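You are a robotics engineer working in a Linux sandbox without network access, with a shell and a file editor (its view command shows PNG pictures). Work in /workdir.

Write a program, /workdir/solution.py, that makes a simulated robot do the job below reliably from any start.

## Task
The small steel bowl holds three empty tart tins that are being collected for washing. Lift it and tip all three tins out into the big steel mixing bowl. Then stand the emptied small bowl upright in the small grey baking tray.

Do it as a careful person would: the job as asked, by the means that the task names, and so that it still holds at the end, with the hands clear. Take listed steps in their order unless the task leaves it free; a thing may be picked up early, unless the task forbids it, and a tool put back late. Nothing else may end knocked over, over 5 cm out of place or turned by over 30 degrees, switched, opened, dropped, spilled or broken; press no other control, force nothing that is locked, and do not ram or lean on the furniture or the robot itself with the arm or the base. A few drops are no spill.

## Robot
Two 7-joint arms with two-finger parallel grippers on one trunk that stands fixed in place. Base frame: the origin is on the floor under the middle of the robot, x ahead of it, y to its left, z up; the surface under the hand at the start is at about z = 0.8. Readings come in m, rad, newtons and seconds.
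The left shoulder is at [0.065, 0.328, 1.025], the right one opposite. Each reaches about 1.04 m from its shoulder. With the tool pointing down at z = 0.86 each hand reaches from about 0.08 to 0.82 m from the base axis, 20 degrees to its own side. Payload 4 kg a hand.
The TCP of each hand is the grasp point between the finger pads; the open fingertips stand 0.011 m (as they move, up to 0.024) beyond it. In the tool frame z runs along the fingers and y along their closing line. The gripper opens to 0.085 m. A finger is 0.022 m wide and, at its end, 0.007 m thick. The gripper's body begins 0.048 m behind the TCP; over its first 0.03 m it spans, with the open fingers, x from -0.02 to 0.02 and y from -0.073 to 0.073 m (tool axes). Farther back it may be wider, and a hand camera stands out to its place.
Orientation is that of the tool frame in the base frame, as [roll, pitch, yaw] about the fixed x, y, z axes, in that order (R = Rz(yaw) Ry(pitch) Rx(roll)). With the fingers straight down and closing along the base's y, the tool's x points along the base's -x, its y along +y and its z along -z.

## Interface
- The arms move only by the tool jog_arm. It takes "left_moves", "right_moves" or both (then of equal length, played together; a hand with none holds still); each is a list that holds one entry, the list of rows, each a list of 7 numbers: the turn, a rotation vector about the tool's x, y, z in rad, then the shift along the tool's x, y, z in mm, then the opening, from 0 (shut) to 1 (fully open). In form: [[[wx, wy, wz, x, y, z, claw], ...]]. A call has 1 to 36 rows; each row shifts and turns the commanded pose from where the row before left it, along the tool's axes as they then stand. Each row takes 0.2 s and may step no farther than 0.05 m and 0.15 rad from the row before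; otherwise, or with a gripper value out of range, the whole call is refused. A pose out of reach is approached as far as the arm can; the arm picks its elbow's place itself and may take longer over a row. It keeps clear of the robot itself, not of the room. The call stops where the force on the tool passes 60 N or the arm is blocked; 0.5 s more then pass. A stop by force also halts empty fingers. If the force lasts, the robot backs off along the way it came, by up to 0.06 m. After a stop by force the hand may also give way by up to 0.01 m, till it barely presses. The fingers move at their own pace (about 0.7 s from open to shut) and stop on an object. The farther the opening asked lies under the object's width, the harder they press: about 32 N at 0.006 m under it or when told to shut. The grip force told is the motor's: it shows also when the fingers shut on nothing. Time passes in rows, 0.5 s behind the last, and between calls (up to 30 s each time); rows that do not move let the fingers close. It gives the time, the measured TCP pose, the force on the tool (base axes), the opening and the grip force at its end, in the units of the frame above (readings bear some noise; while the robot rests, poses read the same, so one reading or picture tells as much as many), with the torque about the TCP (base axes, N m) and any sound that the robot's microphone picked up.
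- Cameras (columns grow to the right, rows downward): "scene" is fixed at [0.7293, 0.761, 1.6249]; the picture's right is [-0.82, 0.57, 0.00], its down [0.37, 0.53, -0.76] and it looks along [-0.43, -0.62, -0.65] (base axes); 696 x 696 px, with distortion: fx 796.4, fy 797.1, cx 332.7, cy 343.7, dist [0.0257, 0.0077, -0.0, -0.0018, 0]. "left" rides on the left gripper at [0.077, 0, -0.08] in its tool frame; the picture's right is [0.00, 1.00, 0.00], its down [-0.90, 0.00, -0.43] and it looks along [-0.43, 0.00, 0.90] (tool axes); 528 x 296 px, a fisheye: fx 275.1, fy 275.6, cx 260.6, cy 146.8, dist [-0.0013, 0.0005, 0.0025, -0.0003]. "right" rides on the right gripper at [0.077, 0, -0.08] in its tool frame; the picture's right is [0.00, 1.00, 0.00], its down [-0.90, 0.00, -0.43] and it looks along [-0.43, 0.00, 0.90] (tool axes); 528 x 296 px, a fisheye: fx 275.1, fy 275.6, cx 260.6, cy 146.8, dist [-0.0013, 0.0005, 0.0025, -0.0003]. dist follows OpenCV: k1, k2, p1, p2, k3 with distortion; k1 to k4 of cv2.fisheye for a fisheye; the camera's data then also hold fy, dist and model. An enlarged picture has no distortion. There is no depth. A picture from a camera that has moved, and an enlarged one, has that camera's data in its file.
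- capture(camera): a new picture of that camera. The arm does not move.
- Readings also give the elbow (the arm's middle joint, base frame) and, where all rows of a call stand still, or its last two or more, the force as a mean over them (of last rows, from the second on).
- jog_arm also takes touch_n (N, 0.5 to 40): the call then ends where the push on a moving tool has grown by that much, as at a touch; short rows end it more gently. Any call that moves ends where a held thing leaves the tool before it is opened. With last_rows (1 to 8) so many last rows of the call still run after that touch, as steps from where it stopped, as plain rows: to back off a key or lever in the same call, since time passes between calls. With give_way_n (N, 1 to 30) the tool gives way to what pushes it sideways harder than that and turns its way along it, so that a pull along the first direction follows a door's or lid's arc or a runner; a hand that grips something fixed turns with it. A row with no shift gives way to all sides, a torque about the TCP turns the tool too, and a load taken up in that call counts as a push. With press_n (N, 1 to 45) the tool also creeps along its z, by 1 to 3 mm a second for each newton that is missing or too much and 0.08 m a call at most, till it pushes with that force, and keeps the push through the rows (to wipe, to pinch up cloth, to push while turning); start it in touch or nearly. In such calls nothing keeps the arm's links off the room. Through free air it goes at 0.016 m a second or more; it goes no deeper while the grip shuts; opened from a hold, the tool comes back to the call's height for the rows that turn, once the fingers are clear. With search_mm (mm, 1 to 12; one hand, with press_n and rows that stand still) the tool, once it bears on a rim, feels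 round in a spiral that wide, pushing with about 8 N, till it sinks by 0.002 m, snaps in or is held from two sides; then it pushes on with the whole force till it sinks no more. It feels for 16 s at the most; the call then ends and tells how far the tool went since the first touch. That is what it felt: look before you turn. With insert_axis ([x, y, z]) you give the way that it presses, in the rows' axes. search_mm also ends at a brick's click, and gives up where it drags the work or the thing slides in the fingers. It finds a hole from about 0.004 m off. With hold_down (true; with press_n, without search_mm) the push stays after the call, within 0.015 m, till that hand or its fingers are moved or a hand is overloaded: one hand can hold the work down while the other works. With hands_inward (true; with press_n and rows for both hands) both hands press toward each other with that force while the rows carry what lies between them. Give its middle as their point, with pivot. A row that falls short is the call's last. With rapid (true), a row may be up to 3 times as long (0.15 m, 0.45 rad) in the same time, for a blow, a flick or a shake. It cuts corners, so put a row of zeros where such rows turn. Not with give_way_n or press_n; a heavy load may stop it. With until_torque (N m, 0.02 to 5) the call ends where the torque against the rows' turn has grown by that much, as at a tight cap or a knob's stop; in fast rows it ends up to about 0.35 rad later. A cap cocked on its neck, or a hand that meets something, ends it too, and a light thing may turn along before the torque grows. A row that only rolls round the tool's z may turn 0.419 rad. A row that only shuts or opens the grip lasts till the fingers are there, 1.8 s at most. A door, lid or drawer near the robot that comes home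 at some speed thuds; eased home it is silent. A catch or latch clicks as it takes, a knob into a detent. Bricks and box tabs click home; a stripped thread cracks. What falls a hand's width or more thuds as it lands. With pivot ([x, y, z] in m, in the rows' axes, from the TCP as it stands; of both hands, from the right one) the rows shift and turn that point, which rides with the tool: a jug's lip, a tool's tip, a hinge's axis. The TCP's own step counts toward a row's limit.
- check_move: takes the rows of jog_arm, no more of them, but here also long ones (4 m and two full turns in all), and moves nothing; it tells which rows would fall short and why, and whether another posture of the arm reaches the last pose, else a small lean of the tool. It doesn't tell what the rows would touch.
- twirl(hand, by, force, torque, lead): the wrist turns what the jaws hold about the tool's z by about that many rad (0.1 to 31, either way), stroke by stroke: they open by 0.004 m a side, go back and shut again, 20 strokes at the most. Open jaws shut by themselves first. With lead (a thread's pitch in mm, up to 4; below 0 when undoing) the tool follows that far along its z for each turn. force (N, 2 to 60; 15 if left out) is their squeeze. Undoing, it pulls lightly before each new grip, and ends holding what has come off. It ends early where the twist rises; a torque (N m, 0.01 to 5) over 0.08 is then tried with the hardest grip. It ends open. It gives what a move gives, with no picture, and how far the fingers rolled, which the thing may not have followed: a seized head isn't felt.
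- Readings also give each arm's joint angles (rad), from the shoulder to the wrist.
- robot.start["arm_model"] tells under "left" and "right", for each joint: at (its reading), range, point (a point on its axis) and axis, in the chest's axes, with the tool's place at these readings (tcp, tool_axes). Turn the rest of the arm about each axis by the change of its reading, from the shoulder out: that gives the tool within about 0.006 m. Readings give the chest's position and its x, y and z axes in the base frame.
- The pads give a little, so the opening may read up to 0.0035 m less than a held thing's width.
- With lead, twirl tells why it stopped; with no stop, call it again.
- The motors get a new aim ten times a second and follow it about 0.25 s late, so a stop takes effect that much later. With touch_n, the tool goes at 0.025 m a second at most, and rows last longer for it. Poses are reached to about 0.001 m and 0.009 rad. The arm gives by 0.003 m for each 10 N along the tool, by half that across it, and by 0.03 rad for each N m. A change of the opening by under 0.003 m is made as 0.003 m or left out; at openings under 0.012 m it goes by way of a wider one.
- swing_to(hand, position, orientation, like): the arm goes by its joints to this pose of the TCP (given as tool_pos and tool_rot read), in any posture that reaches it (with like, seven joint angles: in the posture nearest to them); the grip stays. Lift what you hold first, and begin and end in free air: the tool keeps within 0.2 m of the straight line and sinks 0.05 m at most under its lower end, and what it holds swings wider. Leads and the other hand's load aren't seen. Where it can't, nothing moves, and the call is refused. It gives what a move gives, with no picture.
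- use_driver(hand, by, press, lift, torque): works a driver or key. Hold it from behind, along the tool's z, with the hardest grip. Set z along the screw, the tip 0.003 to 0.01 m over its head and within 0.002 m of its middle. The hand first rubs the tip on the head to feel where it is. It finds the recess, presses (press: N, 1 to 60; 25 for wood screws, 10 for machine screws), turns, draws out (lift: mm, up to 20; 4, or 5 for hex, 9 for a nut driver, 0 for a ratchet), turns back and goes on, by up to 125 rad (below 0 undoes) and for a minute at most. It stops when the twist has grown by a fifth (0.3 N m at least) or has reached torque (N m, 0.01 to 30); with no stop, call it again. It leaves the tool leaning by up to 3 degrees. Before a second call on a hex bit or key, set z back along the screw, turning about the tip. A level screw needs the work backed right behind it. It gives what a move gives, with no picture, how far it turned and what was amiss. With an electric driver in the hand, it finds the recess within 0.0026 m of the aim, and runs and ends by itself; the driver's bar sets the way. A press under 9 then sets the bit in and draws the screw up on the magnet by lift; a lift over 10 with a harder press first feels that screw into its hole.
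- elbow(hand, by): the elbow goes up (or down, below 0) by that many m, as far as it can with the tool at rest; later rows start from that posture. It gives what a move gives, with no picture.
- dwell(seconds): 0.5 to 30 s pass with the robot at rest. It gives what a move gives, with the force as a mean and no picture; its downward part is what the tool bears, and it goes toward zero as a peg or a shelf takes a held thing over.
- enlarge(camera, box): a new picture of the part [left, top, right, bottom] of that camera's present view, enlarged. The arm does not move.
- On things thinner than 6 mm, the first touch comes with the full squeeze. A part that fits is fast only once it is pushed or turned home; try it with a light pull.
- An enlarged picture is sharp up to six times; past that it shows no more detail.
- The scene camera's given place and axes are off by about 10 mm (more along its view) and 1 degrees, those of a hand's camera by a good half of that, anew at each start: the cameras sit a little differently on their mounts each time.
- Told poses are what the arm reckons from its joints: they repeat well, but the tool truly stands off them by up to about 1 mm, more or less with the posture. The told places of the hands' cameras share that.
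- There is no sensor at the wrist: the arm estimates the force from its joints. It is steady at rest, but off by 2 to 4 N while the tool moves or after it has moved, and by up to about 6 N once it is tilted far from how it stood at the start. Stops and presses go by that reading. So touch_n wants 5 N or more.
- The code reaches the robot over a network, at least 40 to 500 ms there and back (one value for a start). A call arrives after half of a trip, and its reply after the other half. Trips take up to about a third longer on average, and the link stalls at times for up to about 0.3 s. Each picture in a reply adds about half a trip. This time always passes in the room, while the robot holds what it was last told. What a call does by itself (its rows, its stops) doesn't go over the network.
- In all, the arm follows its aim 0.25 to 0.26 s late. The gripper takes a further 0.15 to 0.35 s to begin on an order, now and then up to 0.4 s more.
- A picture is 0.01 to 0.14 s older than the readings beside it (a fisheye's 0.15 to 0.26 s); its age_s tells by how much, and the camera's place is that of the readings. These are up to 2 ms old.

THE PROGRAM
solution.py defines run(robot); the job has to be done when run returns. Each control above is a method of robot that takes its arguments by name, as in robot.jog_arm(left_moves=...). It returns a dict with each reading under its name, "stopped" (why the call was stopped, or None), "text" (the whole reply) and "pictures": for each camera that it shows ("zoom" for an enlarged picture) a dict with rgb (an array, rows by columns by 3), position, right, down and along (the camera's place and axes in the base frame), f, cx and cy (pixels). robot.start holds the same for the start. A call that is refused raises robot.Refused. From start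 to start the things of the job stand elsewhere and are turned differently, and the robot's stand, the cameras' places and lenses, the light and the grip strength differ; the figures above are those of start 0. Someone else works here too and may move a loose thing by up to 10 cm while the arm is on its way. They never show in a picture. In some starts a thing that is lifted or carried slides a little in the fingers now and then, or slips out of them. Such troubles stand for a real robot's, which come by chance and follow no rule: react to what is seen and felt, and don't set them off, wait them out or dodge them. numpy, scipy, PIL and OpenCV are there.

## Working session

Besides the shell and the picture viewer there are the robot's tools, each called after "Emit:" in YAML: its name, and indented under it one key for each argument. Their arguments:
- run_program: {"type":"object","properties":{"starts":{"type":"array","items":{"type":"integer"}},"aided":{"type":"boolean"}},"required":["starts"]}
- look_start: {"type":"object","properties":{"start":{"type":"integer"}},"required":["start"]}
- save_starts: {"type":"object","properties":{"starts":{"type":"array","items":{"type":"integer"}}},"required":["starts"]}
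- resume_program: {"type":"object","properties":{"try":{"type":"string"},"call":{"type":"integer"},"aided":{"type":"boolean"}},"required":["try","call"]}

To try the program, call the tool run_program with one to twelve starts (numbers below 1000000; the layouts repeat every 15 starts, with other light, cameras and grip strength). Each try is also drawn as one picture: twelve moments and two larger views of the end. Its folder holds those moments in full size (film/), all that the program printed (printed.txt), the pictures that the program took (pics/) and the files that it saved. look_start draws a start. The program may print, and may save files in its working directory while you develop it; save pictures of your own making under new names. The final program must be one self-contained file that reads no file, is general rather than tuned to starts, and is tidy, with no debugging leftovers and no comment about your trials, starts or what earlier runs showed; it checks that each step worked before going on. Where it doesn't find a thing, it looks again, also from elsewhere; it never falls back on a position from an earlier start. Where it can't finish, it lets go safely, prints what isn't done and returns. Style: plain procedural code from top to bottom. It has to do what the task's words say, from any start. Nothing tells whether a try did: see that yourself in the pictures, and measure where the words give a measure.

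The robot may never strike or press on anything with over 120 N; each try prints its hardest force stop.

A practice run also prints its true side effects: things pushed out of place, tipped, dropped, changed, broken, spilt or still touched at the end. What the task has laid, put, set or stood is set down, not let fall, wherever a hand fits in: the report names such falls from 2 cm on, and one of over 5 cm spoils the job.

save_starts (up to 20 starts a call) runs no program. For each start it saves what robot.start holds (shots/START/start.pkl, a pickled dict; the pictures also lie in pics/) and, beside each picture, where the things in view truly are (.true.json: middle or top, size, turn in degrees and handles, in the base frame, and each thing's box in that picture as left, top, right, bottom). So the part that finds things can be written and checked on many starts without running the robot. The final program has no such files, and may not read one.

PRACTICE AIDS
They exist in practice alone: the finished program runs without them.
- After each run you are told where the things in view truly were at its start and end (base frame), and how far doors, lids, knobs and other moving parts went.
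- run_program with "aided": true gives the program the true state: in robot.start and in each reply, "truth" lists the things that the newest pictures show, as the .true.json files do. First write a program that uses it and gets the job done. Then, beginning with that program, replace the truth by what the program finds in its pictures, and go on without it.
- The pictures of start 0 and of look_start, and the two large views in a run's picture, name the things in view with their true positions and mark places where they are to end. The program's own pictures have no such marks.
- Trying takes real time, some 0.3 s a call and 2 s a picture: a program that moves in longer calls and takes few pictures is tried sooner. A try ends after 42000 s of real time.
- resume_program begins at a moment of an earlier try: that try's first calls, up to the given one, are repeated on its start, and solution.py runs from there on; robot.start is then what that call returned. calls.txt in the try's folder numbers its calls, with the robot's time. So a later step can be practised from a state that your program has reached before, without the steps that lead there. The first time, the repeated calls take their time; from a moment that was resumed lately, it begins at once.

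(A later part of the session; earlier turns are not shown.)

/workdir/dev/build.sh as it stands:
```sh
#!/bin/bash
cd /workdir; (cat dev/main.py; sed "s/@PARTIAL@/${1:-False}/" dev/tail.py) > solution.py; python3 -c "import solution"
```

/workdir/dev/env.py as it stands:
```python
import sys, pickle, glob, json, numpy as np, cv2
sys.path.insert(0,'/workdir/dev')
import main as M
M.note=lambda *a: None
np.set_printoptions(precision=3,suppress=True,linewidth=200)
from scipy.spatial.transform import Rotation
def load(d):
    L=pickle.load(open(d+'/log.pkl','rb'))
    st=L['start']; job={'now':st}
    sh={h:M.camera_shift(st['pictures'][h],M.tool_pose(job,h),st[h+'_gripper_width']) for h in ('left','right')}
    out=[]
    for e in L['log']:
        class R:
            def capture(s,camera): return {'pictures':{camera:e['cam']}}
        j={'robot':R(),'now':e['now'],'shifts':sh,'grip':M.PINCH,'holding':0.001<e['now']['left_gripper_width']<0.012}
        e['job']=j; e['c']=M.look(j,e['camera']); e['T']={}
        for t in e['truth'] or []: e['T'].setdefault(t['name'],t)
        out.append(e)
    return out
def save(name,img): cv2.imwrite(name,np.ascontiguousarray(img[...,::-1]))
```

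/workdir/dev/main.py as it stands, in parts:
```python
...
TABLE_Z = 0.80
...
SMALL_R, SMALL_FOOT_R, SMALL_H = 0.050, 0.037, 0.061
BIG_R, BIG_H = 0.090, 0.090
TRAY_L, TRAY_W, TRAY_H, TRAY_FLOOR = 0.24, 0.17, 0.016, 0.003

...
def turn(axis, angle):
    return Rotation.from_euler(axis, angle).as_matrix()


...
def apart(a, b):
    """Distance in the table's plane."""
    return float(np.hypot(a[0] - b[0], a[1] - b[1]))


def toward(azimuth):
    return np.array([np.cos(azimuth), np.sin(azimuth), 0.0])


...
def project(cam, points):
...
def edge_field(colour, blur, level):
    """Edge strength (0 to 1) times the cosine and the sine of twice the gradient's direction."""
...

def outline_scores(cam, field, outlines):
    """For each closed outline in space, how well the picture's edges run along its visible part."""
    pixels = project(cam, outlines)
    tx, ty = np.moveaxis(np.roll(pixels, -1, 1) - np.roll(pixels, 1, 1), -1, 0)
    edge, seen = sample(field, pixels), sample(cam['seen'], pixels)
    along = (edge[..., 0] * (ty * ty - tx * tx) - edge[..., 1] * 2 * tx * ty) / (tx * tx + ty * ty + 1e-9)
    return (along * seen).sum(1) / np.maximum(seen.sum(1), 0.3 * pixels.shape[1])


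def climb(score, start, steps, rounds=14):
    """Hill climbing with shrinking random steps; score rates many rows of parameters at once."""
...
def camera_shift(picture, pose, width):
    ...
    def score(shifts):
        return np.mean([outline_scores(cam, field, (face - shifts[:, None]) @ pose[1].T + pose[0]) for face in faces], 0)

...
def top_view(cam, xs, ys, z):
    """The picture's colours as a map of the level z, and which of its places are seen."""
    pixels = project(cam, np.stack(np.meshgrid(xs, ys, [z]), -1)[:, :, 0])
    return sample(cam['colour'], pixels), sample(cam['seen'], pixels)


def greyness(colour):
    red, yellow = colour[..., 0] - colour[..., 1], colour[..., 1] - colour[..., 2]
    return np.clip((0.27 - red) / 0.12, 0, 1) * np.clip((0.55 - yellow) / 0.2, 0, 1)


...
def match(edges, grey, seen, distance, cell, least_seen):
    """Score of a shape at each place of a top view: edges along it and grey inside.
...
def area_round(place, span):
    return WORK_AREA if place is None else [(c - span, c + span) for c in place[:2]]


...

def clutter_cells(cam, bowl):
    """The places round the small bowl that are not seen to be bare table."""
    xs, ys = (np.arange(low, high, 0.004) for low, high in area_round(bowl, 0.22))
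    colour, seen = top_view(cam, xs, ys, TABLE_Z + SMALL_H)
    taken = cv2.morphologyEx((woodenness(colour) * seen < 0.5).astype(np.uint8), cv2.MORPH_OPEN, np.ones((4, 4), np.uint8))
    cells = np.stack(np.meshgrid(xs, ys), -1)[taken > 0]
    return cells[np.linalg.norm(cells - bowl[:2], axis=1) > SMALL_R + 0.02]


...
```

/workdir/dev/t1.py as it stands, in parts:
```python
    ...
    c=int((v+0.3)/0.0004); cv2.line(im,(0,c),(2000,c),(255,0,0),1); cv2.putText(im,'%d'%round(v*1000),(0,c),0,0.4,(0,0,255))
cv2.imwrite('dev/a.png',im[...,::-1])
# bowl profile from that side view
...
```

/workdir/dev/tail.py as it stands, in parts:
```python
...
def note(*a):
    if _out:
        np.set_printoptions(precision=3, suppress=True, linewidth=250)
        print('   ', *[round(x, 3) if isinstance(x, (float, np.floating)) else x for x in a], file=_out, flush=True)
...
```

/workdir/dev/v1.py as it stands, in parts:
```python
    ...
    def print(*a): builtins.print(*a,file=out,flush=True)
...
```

```bash
cd /workdir && ls; ls runs; ls dev; cat dev/t_fall.py dev/chk.py dev/tr.sh
```

```text
dev
pics
runs
shots
solution.py
start0
002_start0
003_start0
004_start1
004_start10
004_start2
004_start4
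004_start5
004_start7
004_start8
004_start9
005_start10
005_start4
006_start5
007_start15
007_start18
007_start21
007_start22
007_start23
007_start26
007_start27
007_start28
007_start29
007_start40
008_start100
008_start101
008_start102
008_start103
008_start104
008_start105
008_start106
008_start107
008_start108
008_start109
008_start110
008_start111
009_start120
009_start121
009_start122
009_start123
009_start124
009_start125
009_start126
009_start127
009_start128
009_start129
009_start130
009_start131
010_start135
010_start136
010_start137
010_start138
010_start139
010_start140
010_start141
010_start142
010_start143
010_start144
010_start145
010_start146
a.png
b.png
base.py
build.sh
cam.py
chk.py
env.py
geo.py
kin.py
m.png
main.py
main_v2.py
main_v3.py
mk_exp.py
mont.py
scenes0.png
scenes1.png
scenes2.png
summ.py
t1.py
t2.py
t3.py
t4.py
t5.py
t6.py
t7.py
t_all.py
t_clear.py
t_empty.py
t_fall.py
t_held.py
t_tray.py
t_tray2.py
t_tray3.py
t_tray4.py
tail.py
tr.sh
v1.py
vis.py
import sys,time; sys.path.insert(0,'dev')
from env import *
from multiprocessing import Pool
D=[]
for d in sorted(sum([glob.glob(a) for a in sys.argv[1:]],[])):
    E=load(d); tr=open(d+'/trace.txt').read().split('\n')
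    n0=[int(l.split()[0]) for l in tr if ' dwell ' in l]
    if not n0: continue
    C=[e for e in E if e['camera']=='left' and e['n']>n0[0] and e['now']['left_gripper_width']>0.08 and e['now']['left_tool_pos'][2]>1.08][:5]
    for e in C: D.append((d[-3:],e['n'],e['c'],e['T'].get('small steel bowl')))
def one(a):
    d,n,cam,b=a; t=time.time()
    spot=cam['position']
    s,st=M.find_fallen(cam,spot,0.25)
    if st is None: return (d,n,'none'),None
    c=st[:3]-0.0305*(M.turn('z',st[3])@M.turn('y',st[4]))[:,2]
    im=cam['rgb'].copy(); cv2.polylines(im,[M.project(cam,M.small_outlines(cam,st[None]))[0].round().astype(np.int32)],True,(0,255,0))
    return (d,n,'%.2f'%s,'tilt %.0f'%np.degrees(st[4]),(((c-b['centre'])*1000).round(),b['tilt'],'off %.2f'%M.apart(spot,b['centre'])) if b else c,'%.1fs'%(time.time()-t)),im
with Pool(2) as P: R=P.map(one,D)
for r,_ in R: print(*r)
pickle.dump(R,open('/tmp/fall.pkl','wb'))
import sys,glob,pickle,re,numpy as np
for d in sorted(sum([glob.glob(a) for a in sys.argv[1:]],[]),key=lambda d:(d[:8],int(d.split('start')[1]))):
    tr=open(d+'/trace.txt').read(); L=pickle.load(open(d+'/log.pkl','rb'))
    first={};moved={}
    for e in L['log']:
        for t in e['truth'] or []:
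            if 'centre' in t and 'tart' not in t['name'] and t['name']!='small steel bowl':
                f=first.setdefault(t['name'],t['centre']); dd=np.linalg.norm(np.subtract(f,t['centre']))
                if dd>0.0015 and t['name'] in ('custard jug','steel mixing bowl','small baking tray','oil cup','pastry brush'): moved[t['name']]=round(dd,3)
    w=[float(x) for x in re.findall(r' w (0\.00\d+)',tr)]
    print(d[5:],open(d+'/printed.txt').read().strip().replace('\n',' / ')[:200].replace('Done: the tins are tipped into the mixing bowl and the small bowl stands in the tray.','ok'),'| ch',[round(float(x)) for x in re.findall(r'chosen (\S+)',tr)],'ridges',re.findall(r'ridges (\S+)',tr),'rim',' '.join(x[1:4] for x in re.findall(r'rim 0.05 (\S+)',tr)),'big',' '.join(x[1:4] for x in re.findall(r'rim 0.09 (\S+)',tr)),'tray',' '.join(x[1:4] for x in re.findall(r'   tray (\S+)',tr)),'in',re.findall(r'in tray (.*)',tr),'stops',tr.count('STOP'),'w',min(w,default=0),'short',tr.count('short'),moved or '')
#!/bin/bash
grep -v "option\|check every" $1/trace.txt | sed -E "s/ q \[[^]]*\]//; s/ ez [0-9.]+//; s/\('(bright |browned|small b)[^)]*\),? ?//g; s/stopped in row//; s/\(left hand\): //; s/; the commanded[^[]*//; s/ F \[[^]]*\]//; s/'small s', //;s/jog_arm/j/;s/capture/c/" | cut -c1-200
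```

```bash
cd /workdir && sed -n 340,462p dev/main.py
```

```text
    axes = axes @ job['grip'][1].T
    return position - axes @ job['grip'][0], axes


def look(job, camera):
    """A new picture, with a hand camera's place corrected and its own fingers masked."""
    cam = prepared(job['robot'].capture(camera=camera)['pictures'][camera])
    if camera == 'scene':
        return cam
    pose = tool_pose(job, camera)
    cam['position'] = cam['position'] + pose[1] @ job['shifts'][camera]
    return without(cam, finger_solids(pose, job['now'][camera + '_gripper_width']))


def past_bowl(job, cam):
    """The picture with the held bowl masked."""
    if not job['holding']:
        return cam
    middle, axes = bowl_pose(job)
    return without(cam, [np.vstack([circle(SMALL_R + 0.002), circle(SMALL_FOOT_R, -SMALL_H)]) @ axes.T + middle])


def rows_through(start, poses, claw, step, spin):
    position, axes = start
    rows = []
    for goal, goal_axes in poses:
        rotation = Rotation.from_matrix(axes.T @ goal_axes).as_rotvec()
        n = int(max(np.linalg.norm(goal - position) / step, np.linalg.norm(rotation) / spin)) + 1
        for _ in range(n):
            rows.append([*(rotation / n).tolist(), *(axes.T @ (goal - position) * 1000 / n).tolist(), claw])
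            axes = axes @ Rotation.from_rotvec(rotation / n).as_matrix()
        position = goal
    return rows


def reachable(job, poses):
    rows = rows_through(tool_pose(job), poses, job['claw'], 0.5, 1.0)
    text = job['robot'].check_move(left_moves=[rows])['text']
    note('check', text)
    return 'short' not in text


def jog(job, rows, **options):
    """Plays rows on the left hand; True if nothing stopped them."""
    for first in range(0, len(rows), 36):
        job['now'] = job['robot'].jog_arm(left_moves=[rows[first:first + 36]], **options)
        if job['holding'] and job['now']['left_gripper_width'] < 0.001:
            job['holding'] = False
            raise Dropped
        if job['now']['stopped']:
            return False
    return True


def move(job, poses, step=0.03, spin=0.12, **options):
    """Takes the left hand through the poses; True if it got to the last."""
    free = jog(job, rows_through(tool_pose(job), poses, job['claw'], step, spin), **options)
    position, axes = tool_pose(job)
    return free and np.linalg.norm(position - poses[-1][0]) < 0.01 and angle_between(axes, poses[-1][1]) < 0.06


def set_claw(job, claw):
    job['claw'] = claw
    jog(job, [[0, 0, 0, 0, 0, 0, claw]] * 4)


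def swing(job, hand, pose, like):
    """Takes a hand to a pose in free air by its joints; False if the arm cannot."""
    try:
        job['now'] = job['robot'].swing_to(hand=hand, position=pose[0].tolist(), like=like,
                                           orientation=Rotation.from_matrix(pose[1]).as_euler('xyz').tolist())
    except job['robot'].Refused as e:
        note('refused', e)
        return False
    return not job['now']['stopped']


def rise(job):
    """Takes the left hand straight up, clear of all that is on the table."""
    position, axes = tool_pose(job)
    if position[2] < TABLE_Z + 0.24:
        move(job, [(np.array([position[0], position[1], TABLE_Z + 0.25]), axes)])


def look_down_at(job, place):
    """A picture by the empty left hand from above the place, or None if it cannot get there."""
    rise(job)
    heading = easy_heading(place)
    spot = np.array([place[0], place[1], TABLE_Z]) - 0.07 * toward(heading)
    azimuth = np.arctan2(*(spot[:2] - LEFT_SHOULDER)[::-1])
    like = [0.3 - azimuth, 0.6, 0.5, 1.8, 0.1, 1.2, azimuth - heading]
    if not swing(job, 'left', view_pose(spot + [0, 0, 0.4], spot, heading), [float(q) for q in like]):
        return None
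    if job['claw'] != OPEN:
        set_claw(job, OPEN)
    return look(job, 'left')


def locate(job, find, near, cameras):
    """Finds a thing from where the cameras stand: near its last place, else anywhere."""
    cams = []
    for camera in cameras:
        cams.append(past_bowl(job, look(job, camera)))
        score, place = find(cams[-1], near)
        if score > FOUND:
            return place
    if near is not None:
        score, place = max((find(cam) for cam in cams), key=lambda fit: fit[0])
        if score > FOUND:
            return place
    return None


def search_from_above(job, find, guesses):
    """Finds a thing with the empty left hand's camera, at the guesses and then all along the table."""
    for spot in [*guesses, *[(0.35, y) for y in (0.42, 0.18, -0.08, -0.32)]]:
        cam = look_down_at(job, spot)
        if cam is None:
            continue
        score, place = find(cam, spot, 0.25)
        if score > FOUND:
            return place, cam
    return None, None
```

```bash
cd /workdir && cat > dev/final.sh <<'EOF'
#!/bin/bash
cd /workdir
python3 - <<'PY'
import re
s=open('dev/main.py').read()
s=re.sub(r'^\s*note\(.*\)\n','',s,flags=re.M) if False else ''.join(l for l in s.splitlines(True) if not re.match(r'\s*note\(',l))
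s=s.replace('Refused as e:','Refused:')
open('solution.py','w').write(s.rstrip('\n')+'\n')
PY
python3 -c "import solution"; python3 -m pyflakes solution.py 2>/dev/null; grep -n "note" solution.py; wc -l solution.py
EOF
chmod +x dev/final.sh; dev/final.sh
```

```text
699 solution.py
```

Emit:
run_program:
  starts: [200,201,202,203,204,205]

```text
start 200: the program ran to its end; ended at 72 s after 34 calls; force stops 0; side effects: none; picture: runs/011_start200/film.png
truly, at the start (base frame, m): small steel bowl middle [0.418, 0.3, 0.83], turned 55.0 degrees; steel mixing bowl middle [0.384, 0.063, 0.845], turned -138.0 degrees; bright tart tin middle [0.418, 0.3, 0.811], turned 55.0 degrees; browned tart tin middle [0.418, 0.3, 0.815], turned 55.0 degrees; bright tart tin middle [0.418, 0.3, 0.819], turned 57.0 degrees; small baking tray top [0.448, -0.254, 0.803], turned 97.0 degrees; small baking tray middle [0.448, -0.254, 0.808], turned 97.0 degrees; tart shell middle [0.62, -0.084, 0.841], turned 33.0 degrees; tart shell middle [0.692, 0.011, 0.901], turned 161.0 degrees; tart shell middle [0.651, -0.15, 0.841], turned 63.0 degrees; tart shell middle [0.664, 0.08, 0.901], turned -26.0 degrees; tart shell middle [0.631, 0.043, 0.841], turned 150.0 degrees; tart shell middle [0.699, -0.202, 0.871], turned -22.0 degrees
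truly, at the end (base frame, m): small steel bowl middle [0.437, -0.256, 0.834], turned -100.0 degrees; steel mixing bowl middle [0.384, 0.063, 0.845], turned -138.0 degrees; bright tart tin middle [0.404, 0.065, 0.834], turned -18.0 degrees; browned tart tin middle [0.373, 0.037, 0.825], turned -1.0 degrees; bright tart tin middle [0.38, 0.06, 0.811], turned -86.0 degrees; small baking tray top [0.448, -0.254, 0.803], turned 97.0 degrees; small baking tray middle [0.448, -0.254, 0.808], turned 97.0 degrees; tart shell middle [0.658, -0.141, 0.871], turned -161.0 degrees; tart shell middle [0.62, -0.084, 0.841], turned 33.0 degrees; tart shell middle [0.651, -0.15, 0.841], turned 63.0 degrees; tart shell middle [0.699, -0.202, 0.871], turned -22.0 degrees; tart shell middle [0.692, 0.011, 0.901], turned 161.0 degrees; tart shell middle [0.631, 0.043, 0.841], turned 150.0 degrees; tart shell middle [0.664, 0.08, 0.901], turned -26.0 degrees; tart shell middle [0.772, -0.196, 0.871], turned 87.0 degrees
Done: the tins are tipped into the mixing bowl and the small bowl stands in the tray.

start 201: the program ran to its end; ended at 73 s after 34 calls; force stops 0; side effects: none; picture: runs/011_start201/film.png
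truly, at the start (base frame, m): small steel bowl middle [0.357, 0.438, 0.83], turned -89.0 degrees; steel mixing bowl middle [0.393, -0.014, 0.845], turned 58.0 degrees; bright tart tin middle [0.357, 0.438, 0.819], turned -88.0 degrees; small baking tray top [0.428, -0.295, 0.803], turned 92.0 degrees; tart shell middle [0.615, -0.14, 0.841], turned 28.0 degrees; tart shell middle [0.673, 0.019, 0.901], turned -31.0 degrees; tart shell middle [0.694, -0.052, 0.901], turned 156.0 degrees; tart shell middle [0.636, -0.015, 0.841], turned 145.0 degrees; small baking tray middle [0.428, -0.295, 0.808], turned 92.0 degrees; tart shell middle [0.639, -0.209, 0.841], turned 58.0 degrees
truly, at the end (base frame, m): small steel bowl middle [0.427, -0.294, 0.834], turned 46.0 degrees; steel mixing bowl middle [0.393, -0.014, 0.845], turned 58.0 degrees; bright tart tin middle [0.417, 0.026, 0.837], turned 133.0 degrees; browned tart tin middle [0.39, -0.027, 0.824], turned 133.0 degrees; bright tart tin middle [0.39, -0.017, 0.811], turned 150.0 degrees; small baking tray top [0.428, -0.295, 0.803], turned 92.0 degrees; small baking tray middle [0.428, -0.295, 0.808], turned 92.0 degrees; tart shell middle [0.647, -0.201, 0.871], turned -166.0 degrees; tart shell middle [0.615, -0.14, 0.841], turned 28.0 degrees; tart shell middle [0.639, -0.209, 0.841], turned 58.0 degrees; tart shell middle [0.683, -0.265, 0.871], turned -27.0 degrees; tart shell middle [0.694, -0.052, 0.901], turned 156.0 degrees; tart shell middle [0.636, -0.015, 0.841], turned 145.0 degrees; tart shell middle [0.673, 0.019, 0.901], turned -31.0 degrees; tart shell middle [0.756, -0.265, 0.871], turned 82.0 degrees; tart shell middle [0.764, -0.068, 0.901], turned -176.0 degrees
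Done: the tins are tipped into the mixing bowl and the small bowl stands in the tray.

start 202: the program ran to its end; ended at 65 s after 31 calls; force stops 0; side effects: none; picture: runs/011_start202/film.png
truly, at the start (base frame, m): small steel bowl middle [0.279, 0.363, 0.83], turned 70.0 degrees; steel mixing bowl middle [0.335, -0.02, 0.845], turned 164.0 degrees; browned tart tin middle [0.279, 0.363, 0.815], turned 70.0 degrees; bright tart tin middle [0.279, 0.363, 0.819], turned 72.0 degrees; small baking tray top [0.3, -0.359, 0.803], turned 83.0 degrees; custard jug middle [0.548, 0.09, 0.86], turned -107.0 degrees; tart shell middle [0.587, -0.084, 0.901], turned -39.0 degrees; tart shell middle [0.598, -0.157, 0.901], turned 148.0 degrees; grey rag middle [0.617, 0.258, 0.813], its own corners [[0.647, 0.241, 0.801], [0.65, 0.322, 0.816], [0.618, 0.347, 0.817], [0.55, 0.191, 0.801]], 35% lying open; tart shell middle [0.506, -0.233, 0.841], turned 20.0 degrees; tart shell middle [0.644, -0.038, 0.901], turned -61.0 degrees; tart shell middle [0.546, -0.113, 0.841], turned 137.0 degrees; tart shell middle [0.521, -0.305, 0.841], turned 50.0 degrees; tart shell middle [0.654, -0.11, 0.901], turned -99.0 degrees; tart shell middle [0.665, -0.183, 0.901], turned 176.0 degrees; tart shell middle [0.6, -0.063, 0.841], turned 88.0 degrees
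truly, at the end (base frame, m): small steel bowl middle [0.3, -0.352, 0.834], turned -153.0 degrees; steel mixing bowl middle [0.335, -0.02, 0.845], turned 164.0 degrees; bright tart tin middle [0.328, -0.037, 0.818], turned -102.0 degrees; browned tart tin middle [0.358, 0.015, 0.833], turned -41.0 degrees; bright tart tin middle [0.328, -0.031, 0.811], turned -77.0 degrees; small baking tray top [0.3, -0.359, 0.803], turned 83.0 degrees; small baking tray middle [0.3, -0.359, 0.808], turned 83.0 degrees; tart shell middle [0.53, -0.298, 0.871], turned -175.0 degrees; tart shell middle [0.506, -0.233, 0.841], turned 20.0 degrees; tart shell middle [0.556, -0.366, 0.871], turned -35.0 degrees; tart shell middle [0.598, -0.157, 0.901], turned 148.0 degrees; pastry brush middle [0.443, -0.648, 0.806], turned 87.0 degrees; tart shell middle [0.546, -0.113, 0.841], turned 137.0 degrees; tart shell middle [0.587, -0.084, 0.901], turned -39.0 degrees; tart shell middle [0.629, -0.377, 0.871], turned 74.0 degrees; oil cup middle [0.529, -0.728, 0.835], turned 83.0 degrees
Done: the tins are tipped into the mixing bowl and the small bowl stands in the tray.

start 203: the program ran to its end; ended at 64 s after 31 calls; force stops 0; side effects: none; picture: runs/011_start203/film.png
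truly, at the start (base frame, m): small steel bowl middle [0.238, 0.43, 0.83], turned -68.0 degrees; steel mixing bowl middle [0.356, 0.269, 0.845], turned 99.0 degrees; bright tart tin middle [0.238, 0.43, 0.819], turned -66.0 degrees; small baking tray top [0.409, -0.225, 0.803], turned 96.0 degrees; tart shell middle [0.628, 0.107, 0.901], turned -27.0 degrees; tart shell middle [0.655, 0.038, 0.901], turned 161.0 degrees; tart shell middle [0.595, 0.07, 0.841], turned 149.0 degrees; tart shell middle [0.583, -0.057, 0.841], turned 33.0 degrees; tart shell middle [0.674, 0.164, 0.901], turned -48.0 degrees; custard jug middle [0.553, 0.268, 0.86], turned -94.0 degrees; tart shell middle [0.7, 0.096, 0.901], turned -87.0 degrees; tart shell middle [0.637, 0.13, 0.841], turned 101.0 degrees; tart shell middle [0.613, -0.123, 0.841], turned 63.0 degrees; tart shell middle [0.727, 0.027, 0.901], turned -171.0 degrees; small baking tray middle [0.409, -0.225, 0.808], turned 96.0 degrees
truly, at the end (base frame, m): small steel bowl middle [0.403, -0.23, 0.834], turned 54.0 degrees; steel mixing bowl middle [0.356, 0.269, 0.845], turned 99.0 degrees; bright tart tin middle [0.372, 0.271, 0.828], turned -160.0 degrees; browned tart tin middle [0.33, 0.244, 0.829], turned 161.0 degrees; bright tart tin middle [0.354, 0.266, 0.811], turned 139.0 degrees; small baking tray top [0.409, -0.225, 0.803], turned 96.0 degrees; small baking tray middle [0.409, -0.225, 0.808], turned 96.0 degrees; tart shell middle [0.62, -0.114, 0.871], turned -162.0 degrees; tart shell middle [0.583, -0.057, 0.841], turned 33.0 degrees; tart shell middle [0.613, -0.123, 0.841], turned 63.0 degrees; tart shell middle [0.66, -0.175, 0.871], turned -22.0 degrees; tart shell middle [0.655, 0.038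, 0.901], turned 161.0 degrees; tart shell middle [0.595, 0.07, 0.841], turned 149.0 degrees; tart shell middle [0.628, 0.107, 0.901], turned -27.0 degrees; tart shell middle [0.733, -0.17, 0.871], turned 86.0 degrees
Done: the tins are tipped into the mixing bowl and the small bowl stands in the tray.

start 204: the program ran to its end; ended at 68 s after 35 calls; force stops 0; side effects: none; picture: runs/011_start204/film.png
truly, at the start (base frame, m): small steel bowl middle [0.265, 0.26, 0.83], turned 53.0 degrees; steel mixing bowl middle [0.371, 0.044, 0.845], turned 90.0 degrees; bright tart tin middle [0.265, 0.26, 0.819], turned 54.0 degrees; small baking tray top [0.343, -0.336, 0.803], turned 88.0 degrees; tart shell middle [0.604, -0.037, 0.901], turned -34.0 degrees; tart shell middle [0.622, -0.109, 0.901], turned 153.0 degrees; tart shell middle [0.537, -0.193, 0.841], turned 25.0 degrees; tart shell middle [0.566, -0.069, 0.841], turned 142.0 degrees; custard jug middle [0.551, 0.133, 0.86], turned -102.0 degrees; tart shell middle [0.674, -0.057, 0.901], turned -94.0 degrees; small baking tray middle [0.343, -0.336, 0.808], turned 88.0 degrees; tart shell middle [0.657, 0.013, 0.901], turned -56.0 degrees; tart shell middle [0.691, -0.129, 0.901], turned -179.0 degrees; tart shell middle [0.598, -0.321, 0.871], turned -30.0 degrees; tart shell middle [0.616, -0.015, 0.841], turned 93.0 degrees
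truly, at the end (base frame, m): small steel bowl middle [0.343, -0.347, 0.834], turned -142.0 degrees; steel mixing bowl middle [0.371, 0.044, 0.845], turned 90.0 degrees; bright tart tin middle [0.365, 0.057, 0.83], turned 36.0 degrees; browned tart tin middle [0.384, 0.016, 0.826], turned -28.0 degrees; bright tart tin middle [0.371, 0.04, 0.811], turned -38.0 degrees; small baking tray top [0.343, -0.336, 0.803], turned 88.0 degrees; small baking tray middle [0.343, -0.336, 0.808], turned 88.0 degrees; tart shell middle [0.566, -0.255, 0.871], turned -170.0 degrees; tart shell middle [0.537, -0.193, 0.841], turned 25.0 degrees; tart shell middle [0.598, -0.321, 0.871], turned -30.0 degrees; tart shell middle [0.622, -0.109, 0.901], turned 153.0 degrees; tart shell middle [0.566, -0.069, 0.841], turned 142.0 degrees; pastry brush middle [0.51, -0.611, 0.806], turned 92.0 degrees; tart shell middle [0.672, -0.325, 0.871], turned 79.0 degrees; tart shell middle [0.604, -0.037, 0.901], turned -34.0 degrees; tart shell middle [0.691, -0.129, 0.901], turned -179.0 degrees
Done: the tins are tipped into the mixing bowl and the small bowl stands in the tray.

start 205: the program ran to its end; ended at 67 s after 34 calls; force stops 0; side effects: none; picture: runs/011_start205/film.png
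truly, at the start (base frame, m): small steel bowl middle [0.358, 0.469, 0.83], turned 104.0 degrees; steel mixing bowl middle [0.289, 0.215, 0.845], turned 71.0 degrees; bright tart tin middle [0.358, 0.469, 0.819], turned 105.0 degrees; small baking tray top [0.365, -0.241, 0.803], turned 97.0 degrees; custard jug middle [0.504, 0.253, 0.86], turned -93.0 degrees; tart shell middle [0.581, 0.093, 0.901], turned -26.0 degrees; tart shell middle [0.609, 0.024, 0.901], turned 161.0 degrees; tart shell middle [0.537, -0.071, 0.841], turned 33.0 degrees; tart shell middle [0.548, 0.055, 0.841], turned 150.0 degrees; tart shell middle [0.575, -0.129, 0.871], turned -161.0 degrees; grey rag middle [0.533, 0.432, 0.813], its own corners [[0.566, 0.422, 0.801], [0.55, 0.503, 0.816], [0.513, 0.519, 0.817], [0.483, 0.352, 0.801]], 35% lying open; tart shell middle [0.653, 0.083, 0.901], turned -86.0 degrees; tart shell middle [0.626, 0.15, 0.901], turned -48.0 degrees; tart shell middle [0.68, 0.014, 0.901], turned -171.0 degrees; tart shell middle [0.589, 0.116, 0.841], turned 101.0 degrees; tart shell middle [0.616, -0.189, 0.871], turned -22.0 degrees
truly, at the end (base frame, m): small steel bowl middle [0.358, -0.247, 0.834], turned -131.0 degrees; steel mixing bowl middle [0.289, 0.215, 0.845], turned 71.0 degrees; bright tart tin middle [0.304, 0.213, 0.832], turned 58.0 degrees; browned tart tin middle [0.263, 0.208, 0.825], turned -61.0 degrees; bright tart tin middle [0.287, 0.215, 0.811], turned -1.0 degrees; small baking tray top [0.365, -0.241, 0.803], turned 97.0 degrees; small baking tray middle [0.365, -0.241, 0.808], turned 97.0 degrees; tart shell middle [0.575, -0.129, 0.871], turned -161.0 degrees; tart shell middle [0.537, -0.071, 0.841], turned 33.0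 degrees; tart shell middle [0.616, -0.189, 0.871], turned -22.0 degrees; tart shell middle [0.609, 0.024, 0.901], turned 161.0 degrees; tart shell middle [0.548, 0.055, 0.841], turned 150.0 degrees; tart shell middle [0.581, 0.093, 0.901], turned -26.0 degrees; tart shell middle [0.689, -0.183, 0.871], turned 87.0 degrees; tart shell middle [0.68, 0.014, 0.901], turned -171.0 degrees; pastry brush middle [0.57, -0.489, 0.806], turned 101.0 degrees
Done: the tins are tipped into the mixing bowl and the small bowl stands in the tray.
```

```bash
cd /workdir && cat > dev/t_show.py <<'EOF'
import sys; sys.path.insert(0,'dev')
from env import *
ims=[]
for d in sorted(sum([glob.glob(a) for a in sys.argv[1:]],[])):
    E=load(d); tr=open(d+'/trace.txt').read().split('\n')
    n0=[int(l.split()[0]) for l in tr if ' dwell ' in l]
    if not n0: continue
    C=[e for e in E if e['camera']=='left' and e['n']>n0[0] and e['now']['left_gripper_width']>0.08 and e['now']['left_tool_pos'][2]>1.08 and 'small steel bowl' in e['T']]
    C.sort(key=lambda e:M.apart(e['c']['position'],e['T']['small steel bowl']['centre']) if e['n']<n0[0]+16 else 9)
    e=C[0]; b=e['T']['small steel bowl']; print(d,e['n'],b, e['T'].get('steel mixing bowl',{}).get('centre'))
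    p=M.project(e['c'],np.array([b['centre']]))[0]
    im=cv2.getRectSubPix(e['c']['rgb'],(180,180),(float(p[0]),float(p[1])))
    im=cv2.resize(im,None,fx=2,fy=2,interpolation=cv2.INTER_CUBIC); cv2.putText(im,d[-3:],(5,20),0,0.7,(255,255,0),2); ims.append(im)
while len(ims)%4: ims.append(np.zeros_like(ims[0]))
save('dev/a.png',np.vstack([np.hstack(ims[i:i+4]) for i in range(0,len(ims),4)]))
EOF
python3 dev/t_show.py 'runs/010_start13[789]' 'runs/010_start14[01236]'
```

```text
runs/010_start137 23 {'name': 'small steel bowl', 'centre': [0.358, -0.052, 0.834], 'size': [0.1, 0.098, 0.061], 'yaw': 88.0, 'tilt': 0, 'foot_top_z': [0.804, 0.865]} [0.36, -0.051, 0.845]
runs/010_start138 29 {'name': 'small steel bowl', 'centre': [0.363, 0.121, 0.845], 'size': [0.1, 0.098, 0.061], 'yaw': -155.0, 'tilt': 77, 'foot_top_z': [0.781, 0.909]} [0.366, 0.127, 0.845]
runs/010_start139 25 {'name': 'small steel bowl', 'centre': [0.265, 0.148, 0.846], 'size': [0.1, 0.098, 0.061], 'yaw': 78.0, 'tilt': 77, 'foot_top_z': [0.773, 0.918]} [0.276, 0.143, 0.845]
runs/010_start140 30 {'name': 'small steel bowl', 'centre': [0.384, 0.056, 0.845], 'size': [0.1, 0.098, 0.061], 'yaw': -29.0, 'tilt': 77, 'foot_top_z': [0.781, 0.909]} [0.384, 0.064, 0.845]
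runs/010_start141 27 {'name': 'small steel bowl', 'centre': [0.396, -0.02, 0.846], 'size': [0.1, 0.098, 0.061], 'yaw': 172.0, 'tilt': 78, 'foot_top_z': [0.775, 0.916]} [0.393, -0.013, 0.845]
runs/010_start142 29 {'name': 'small steel bowl', 'centre': [0.344, -0.033, 0.85], 'size': [0.1, 0.098, 0.061], 'yaw': -43.0, 'tilt': 10, 'foot_top_z': [0.808, 0.892]} [0.335, -0.02, 0.845]
runs/010_start143 30 {'name': 'small steel bowl', 'centre': [0.366, 0.259, 0.849], 'size': [0.1, 0.098, 0.061], 'yaw': 86.0, 'tilt': 12, 'foot_top_z': [0.807, 0.892]} [0.355, 0.27, 0.845]
runs/010_start146 41 {'name': 'small steel bowl', 'centre': [0.325, -0.375, 0.846], 'size': [0.1, 0.098, 0.061], 'yaw': -39.0, 'tilt': 77, 'foot_top_z': [0.786, 0.905]} [0.329, 0.053, 0.845]
```

View /workdir/dev/a.png

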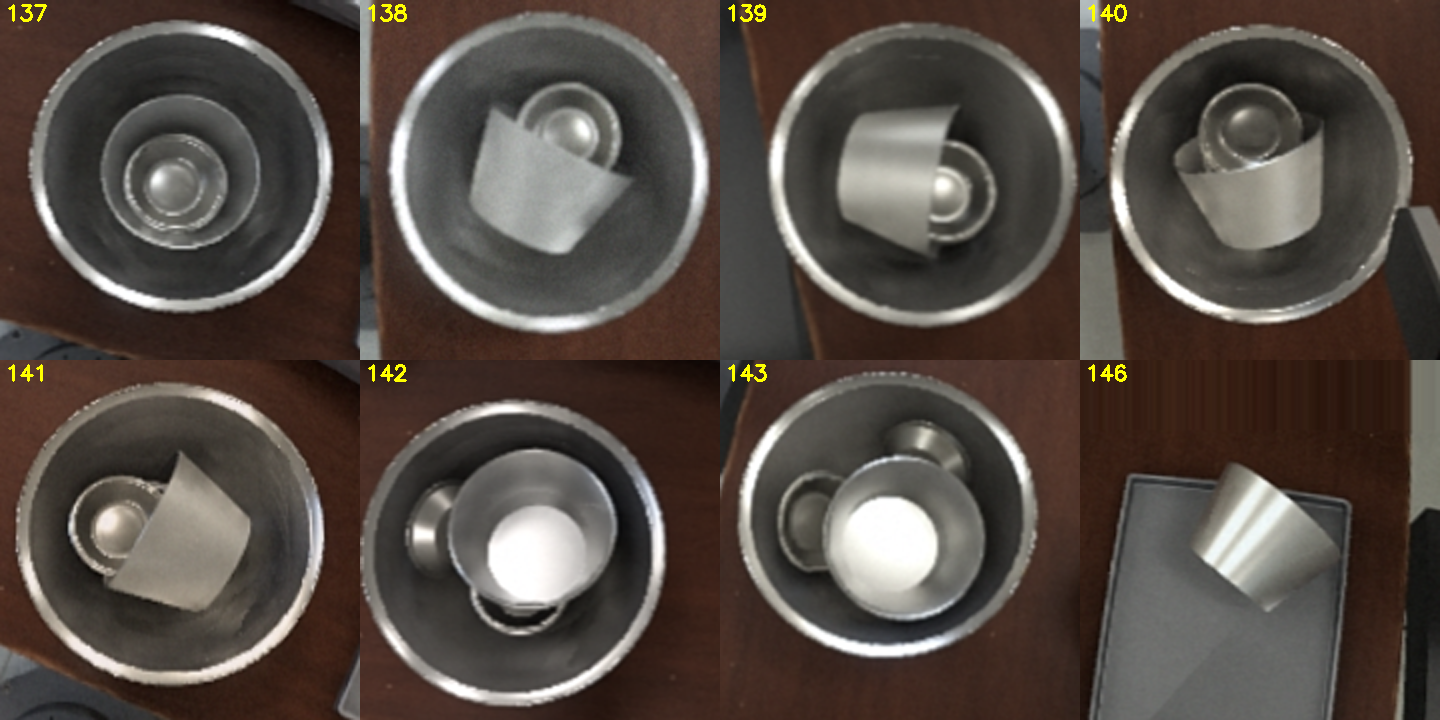

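```bash
cd /workdir && cat > dev/ed.py <<'EOF'
class Ed:
    def __init__(s,p='/workdir/dev/main.py'): s.p=p; s.t=open(p).read()
    def rep(s,a,b):
        assert s.t.count(a)==1,(s.t.count(a),a); s.t=s.t.replace(a,b)
    def cut(s,a,b,new):
        assert s.t.count(a)==1,(s.t.count(a),a); i=s.t.index(a); j=s.t.index(b,i+1); s.t=s.t[:i]+new+s.t[j:]
    def save(s): open(s.p,'w').write(s.t)
EOF
python3 - <<'EOF'
import sys; sys.path.insert(0,'dev')
from ed import Ed
e=Ed()
e.rep("BIG_R, BIG_H = 0.090, 0.090\n","FLARE = np.arctan2(SMALL_R - SMALL_FOOT_R, SMALL_H)\nLYING_TILT = radians(55)                    # past this the small bowl falls on its side\nBIG_R, BIG_H = 0.090, 0.090\n")
e.rep("def outline_scores(cam, field, outlines):","def outline_scores(cam, field, outlines, least_seen):")
e.rep("np.maximum(seen.sum(1), 0.3 * pixels.shape[1])","np.maximum(seen.sum(1), least_seen * pixels.shape[1])")
e.rep("@ pose[1].T + pose[0]) for face in faces], 0)","@ pose[1].T + pose[0], 0.3) for face in faces], 0)")
e.rep("def clutter_cells(cam, bowl):",'''def small_outlines(cam, fits):
    """What stands out of the small bowl: its rim where it stands or leans, the border of its wall where it lies.

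    Each fit holds the middle of the rim and the x and y of the rotation vector that tilts the bowl."""
    axes = Rotation.from_rotvec(np.c_[fits[:, 3:], np.zeros(len(fits))]).as_matrix()
    x, y, z = np.einsum('nij,ni->jn', axes, cam['position'] - fits[:, :3])[..., None]
    facing = np.arccos(np.clip((SMALL_R + z * np.tan(FLARE)) / np.hypot(x, y), -1, 1))
    share, corners = np.arange(72) / 72, [0, 0.3, 0.52, 0.78, 1]
    lying = np.linalg.norm(fits[:, 3:], axis=1)[:, None] > LYING_TILT
    angle = np.where(lying, np.arctan2(y, x) + facing * np.interp(share, corners, [-1, 1, 1, -1, -1]), 2 * np.pi * share)
    depth = lying * np.interp(share, corners, [0, 0, SMALL_H, SMALL_H, 0])
    radius = SMALL_R - depth * np.tan(FLARE)
    points = np.stack([radius * np.cos(angle), radius * np.sin(angle), -depth], -1)
    return points @ axes.transpose(0, 2, 1) + fits[:, None, :3]


def rim_height(tilt):
    """Height of the rim's middle over what the tilted small bowl rests on."""
    return np.maximum(SMALL_H * np.cos(tilt) + SMALL_FOOT_R * np.sin(tilt), SMALL_R * np.sin(tilt))


def fit_scorer(cams, blur):
    """Rates fits of the small bowl by the pictures' edges; it cannot lie under the table or far over it."""
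    fields = [edge_field(cam['colour'], blur, 0.012 / blur) for cam in cams]

    def score(fits):
        gap = fits[:, 2] - TABLE_Z - rim_height(np.linalg.norm(fits[:, 3:], axis=1))
        edges = np.mean([outline_scores(cam, field, small_outlines(cam, fits), 0.7) for cam, field in zip(cams, fields)], 0)
        return edges - 20 * np.maximum(abs(gap - 0.015) - 0.018, 0)

    return score


def fit_fallen(cams, stances):
    """Score and stance of the small bowl in any pose, fitted to the pictures from the best of these first guesses."""
    rough, fine = fit_scorer(cams, 1.6), fit_scorer(cams, 0.7)
    steps = np.array([0.003, 0.003, 0.005, 0.08, 0.08])
    fits = [np.r_[stance[:3], stance[4] * toward(stance[3] + np.pi / 2)[:2]] for stance in stances]
    score, fit = max((climb(fine, climb(rough, fit, steps)[1], steps / 2) for fit in fits), key=lambda result: result[0])
    note('fallen', score, fit)
    return score, np.r_[fit[:3], np.arctan2(-fit[3], fit[4]), np.linalg.norm(fit[3:])]


def find_fallen(cam, near, span):
    """Score and stance of the small bowl where it stands, leans or lies after a fall."""
    xs, ys = (np.arange(low, high, 0.006) for low, high in area_round(near, span))
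    colour, seen = top_view(cam, xs, ys, TABLE_Z + SMALL_H)
    cells = np.stack(np.meshgrid(xs, ys), -1)[cv2.blur(greyness(colour) * seen, (9, 9)) > 0.4]
    if not len(cells):
        return 0.0, None
    rough, guesses = fit_scorer([cam], 1.6), []
    for tilt, ways, gap in ((0, 1, 0.003), (0, 1, 0.02), (radians(35), 12, 0.01), (np.pi / 2 - FLARE, 24, 0.003)):
        for way in np.arange(ways) * 2 * np.pi / ways:
            fits = np.c_[cells, np.tile([TABLE_Z + rim_height(tilt) + gap, *(tilt * toward(way + np.pi / 2)[:2])], (len(cells), 1))]
            scores = rough(fits)
            guesses.append((scores.max(), np.r_[fits[scores.argmax(), :3], way, tilt]))
    return fit_fallen([cam], [stance for _, stance in sorted(guesses, key=lambda guess: -guess[0])[:10]])


def clutter_cells(cam, bowl):''')
e.save()
EOF
cat > dev/t_fall.py <<'EOF'
import sys,time; sys.path.insert(0,'dev')
from env import *
from multiprocessing import Pool
cv2.setNumThreads(1)
D=[]
for d in sorted(sum([glob.glob(a) for a in sys.argv[1:]],[])):
    E=load(d); tr=open(d+'/trace.txt').read().split('\n')
    n0=[int(l.split()[0]) for l in tr if ' dwell ' in l]
    if not n0: continue
    C=[e for e in E if e['camera']=='left' and e['n']>n0[0] and e['now']['left_gripper_width']>0.08 and e['now']['left_tool_pos'][2]>1.08][:5]
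    for e in C: D.append((d[-3:],e['n'],e['c'],e['T'].get('small steel bowl')))
def one(a):
    d,n,cam,b=a; t=time.time()
    spot=cam['position']
    s,st=M.find_fallen(cam,spot,0.25)
    if st is None: return (d,n,'none'),None
    c=st[:3]-0.0305*(M.turn('z',st[3])@M.turn('y',st[4]))[:,2]
    fit=np.r_[st[:3],st[4]*M.toward(st[3]+np.pi/2)[:2]]
    im=cam['rgb'].copy(); cv2.polylines(im,[M.project(cam,M.small_outlines(cam,fit[None]))[0].round().astype(np.int32)],True,(0,255,0))
    return (d,n,'%.2f'%s,'tilt %.0f'%np.degrees(st[4]),(((c-b['centre'])*1000).round(),b['tilt'],'off %.2f'%M.apart(spot,b['centre'])) if b else c,'%.1fs'%(time.time()-t)),im
with Pool(2) as P: R=P.map(one,D)
for r,_ in R: print(*r)
pickle.dump(R,open('/tmp/fall.pkl','wb'))
EOF
nproc; python3 dev/t_fall.py 'runs/010_start13[789]' 'runs/010_start14[01236]'
```

```text
2
137 23 0.98 tilt 27 (array([9., 3., 7.]), 0, 'off 0.08') 1.2s
137 35 0.98 tilt 4 (array([-1., -1.,  3.]), 0, 'off 0.07') 1.2s
138 23 0.82 tilt 33 (array([177., 108.,  -1.]), 77, 'off 0.04') 1.1s
138 25 0.84 tilt 76 (array([ 1., -0., -5.]), 77, 'off 0.04') 1.1s
138 27 0.80 tilt 36 (array([-17.,  21.,  34.]), 77, 'off 0.26') 0.8s
138 29 0.85 tilt 52 (array([ 217., -107.,   17.]), 77, 'off 0.01') 1.1s
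138 31 0.86 tilt 61 (array([  65., -417.,    4.]), 77, 'off 0.21') 1.2s
139 23 0.90 tilt 38 (array([ 201., -250.,   26.]), 77, 'off 0.10') 1.1s
139 25 0.79 tilt 35 (array([  3., -20.,   1.]), 77, 'off 0.06') 1.0s
139 27 1.00 tilt 56 (array([ 31., -54.,   9.]), 77, 'off 0.26') 0.7s
139 29 0.85 tilt 45 (array([22., 13., 25.]), 77, 'off 0.09') 1.0s
139 31 0.99 tilt 55 (array([51., 45.,  9.]), 77, 'off 0.22') 1.0s
140 28 0.84 tilt 55 (array([170., 328.,  32.]), 77, 'off 0.32') 0.7s
140 30 0.86 tilt 76 (array([-1., -1., -5.]), 77, 'off 0.06') 1.0s
140 32 0.83 tilt 76 (array([ 0.,  2., -5.]), 77, 'off 0.17') 1.3s
140 41 0.83 tilt 55 (array([169., 328.,  33.]), 77, 'off 0.33') 0.7s
140 43 0.83 tilt 76 (array([-1., -1., -5.]), 77, 'off 0.06') 1.1s
141 25 0.88 tilt 38 (array([224., 201.,  34.]), 78, 'off 0.36') 0.6s
141 27 0.81 tilt 78 (array([ 2., -1., -6.]), 78, 'off 0.07') 1.2s
141 29 0.66 tilt 17 (array([153., 360.,  17.]), 78, 'off 0.39') 0.9s
141 31 0.88 tilt 78 (array([ 0., -2., -6.]), 78, 'off 0.14') 1.0s
141 33 0.83 tilt 62 (array([  36., -310.,   -2.]), 78, 'off 0.13') 1.2s
142 29 0.92 tilt 14 (array([ 0.,  0., -5.]), 10, 'off 0.05') 1.0s
142 41 0.99 tilt 55 (array([-13., -34.,   0.]), 21, 'off 0.25') 0.6s
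142 43 0.99 tilt 49 (array([ 175., -108.,   22.]), 21, 'off 0.06') 1.2s
142 59 1.00 tilt 56 (array([-25., -35.,  14.]), 21, 'off 0.25') 0.6s
142 61 0.69 tilt 72 (array([208., 632.,  -9.]), 21, 'off 0.38') 1.0s
143 30 0.93 tilt 28 (array([ 6.,  7., -2.]), 12, 'off 0.08') 1.0s
143 44 0.94 tilt 15 (array([  1.,   2., -13.]), 13, 'off 0.08') 1.0s
143 58 0.96 tilt 33 (array([ 5., 14.,  3.]), 11, 'off 0.06') 1.0s
143 72 0.95 tilt 32 (array([ 6., 11.,  5.]), 10, 'off 0.07') 1.0s
143 86 0.93 tilt 32 (array([ 7., 13.,  2.]), 13, 'off 0.07') 1.0s
146 33 0.99 tilt 54 (array([216., 312.,  33.]), 77, 'off 0.42') 1.0s
146 35 0.70 tilt 71 (array([ 208., 1032.,   -4.]), 77, 'off 0.76') 0.9s
146 37 0.86 tilt 60 (array([306., 656.,  -0.]), 77, 'off 0.49') 1.0s
146 39 0.72 tilt 55 (array([ 51., 461.,  15.]), 77, 'off 0.30') 1.1s
146 41 0.74 tilt 61 (array([-247.,  233.,   12.]), 77, 'off 0.12') 1.1s
```

```bash
cd /workdir && cat > dev/t_fv.py <<'EOF'
import sys; sys.path.insert(0,'dev')
from env import *
R=pickle.load(open('/tmp/fall.pkl','rb'))
ims=[]
for r,im in R:
    if im is None or (len(sys.argv)>1 and r[0]+':'+str(r[1]) not in sys.argv[1:]): continue
    im=np.ascontiguousarray(im); cv2.putText(im,' '.join(map(str,r[:4])),(5,20),0,0.6,(255,255,0),2); ims.append(im)
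while len(ims)%3: ims.append(np.zeros_like(ims[0]))
save('dev/a.png',np.vstack([np.hstack(ims[i:i+3]) for i in range(0,len(ims),3)]))
EOF
python3 dev/t_fv.py 137:23 138:23 138:29 139:23 139:25 139:29 141:33 142:43 143:30 143:58 146:41 138:31
```

```text
(no output)
```

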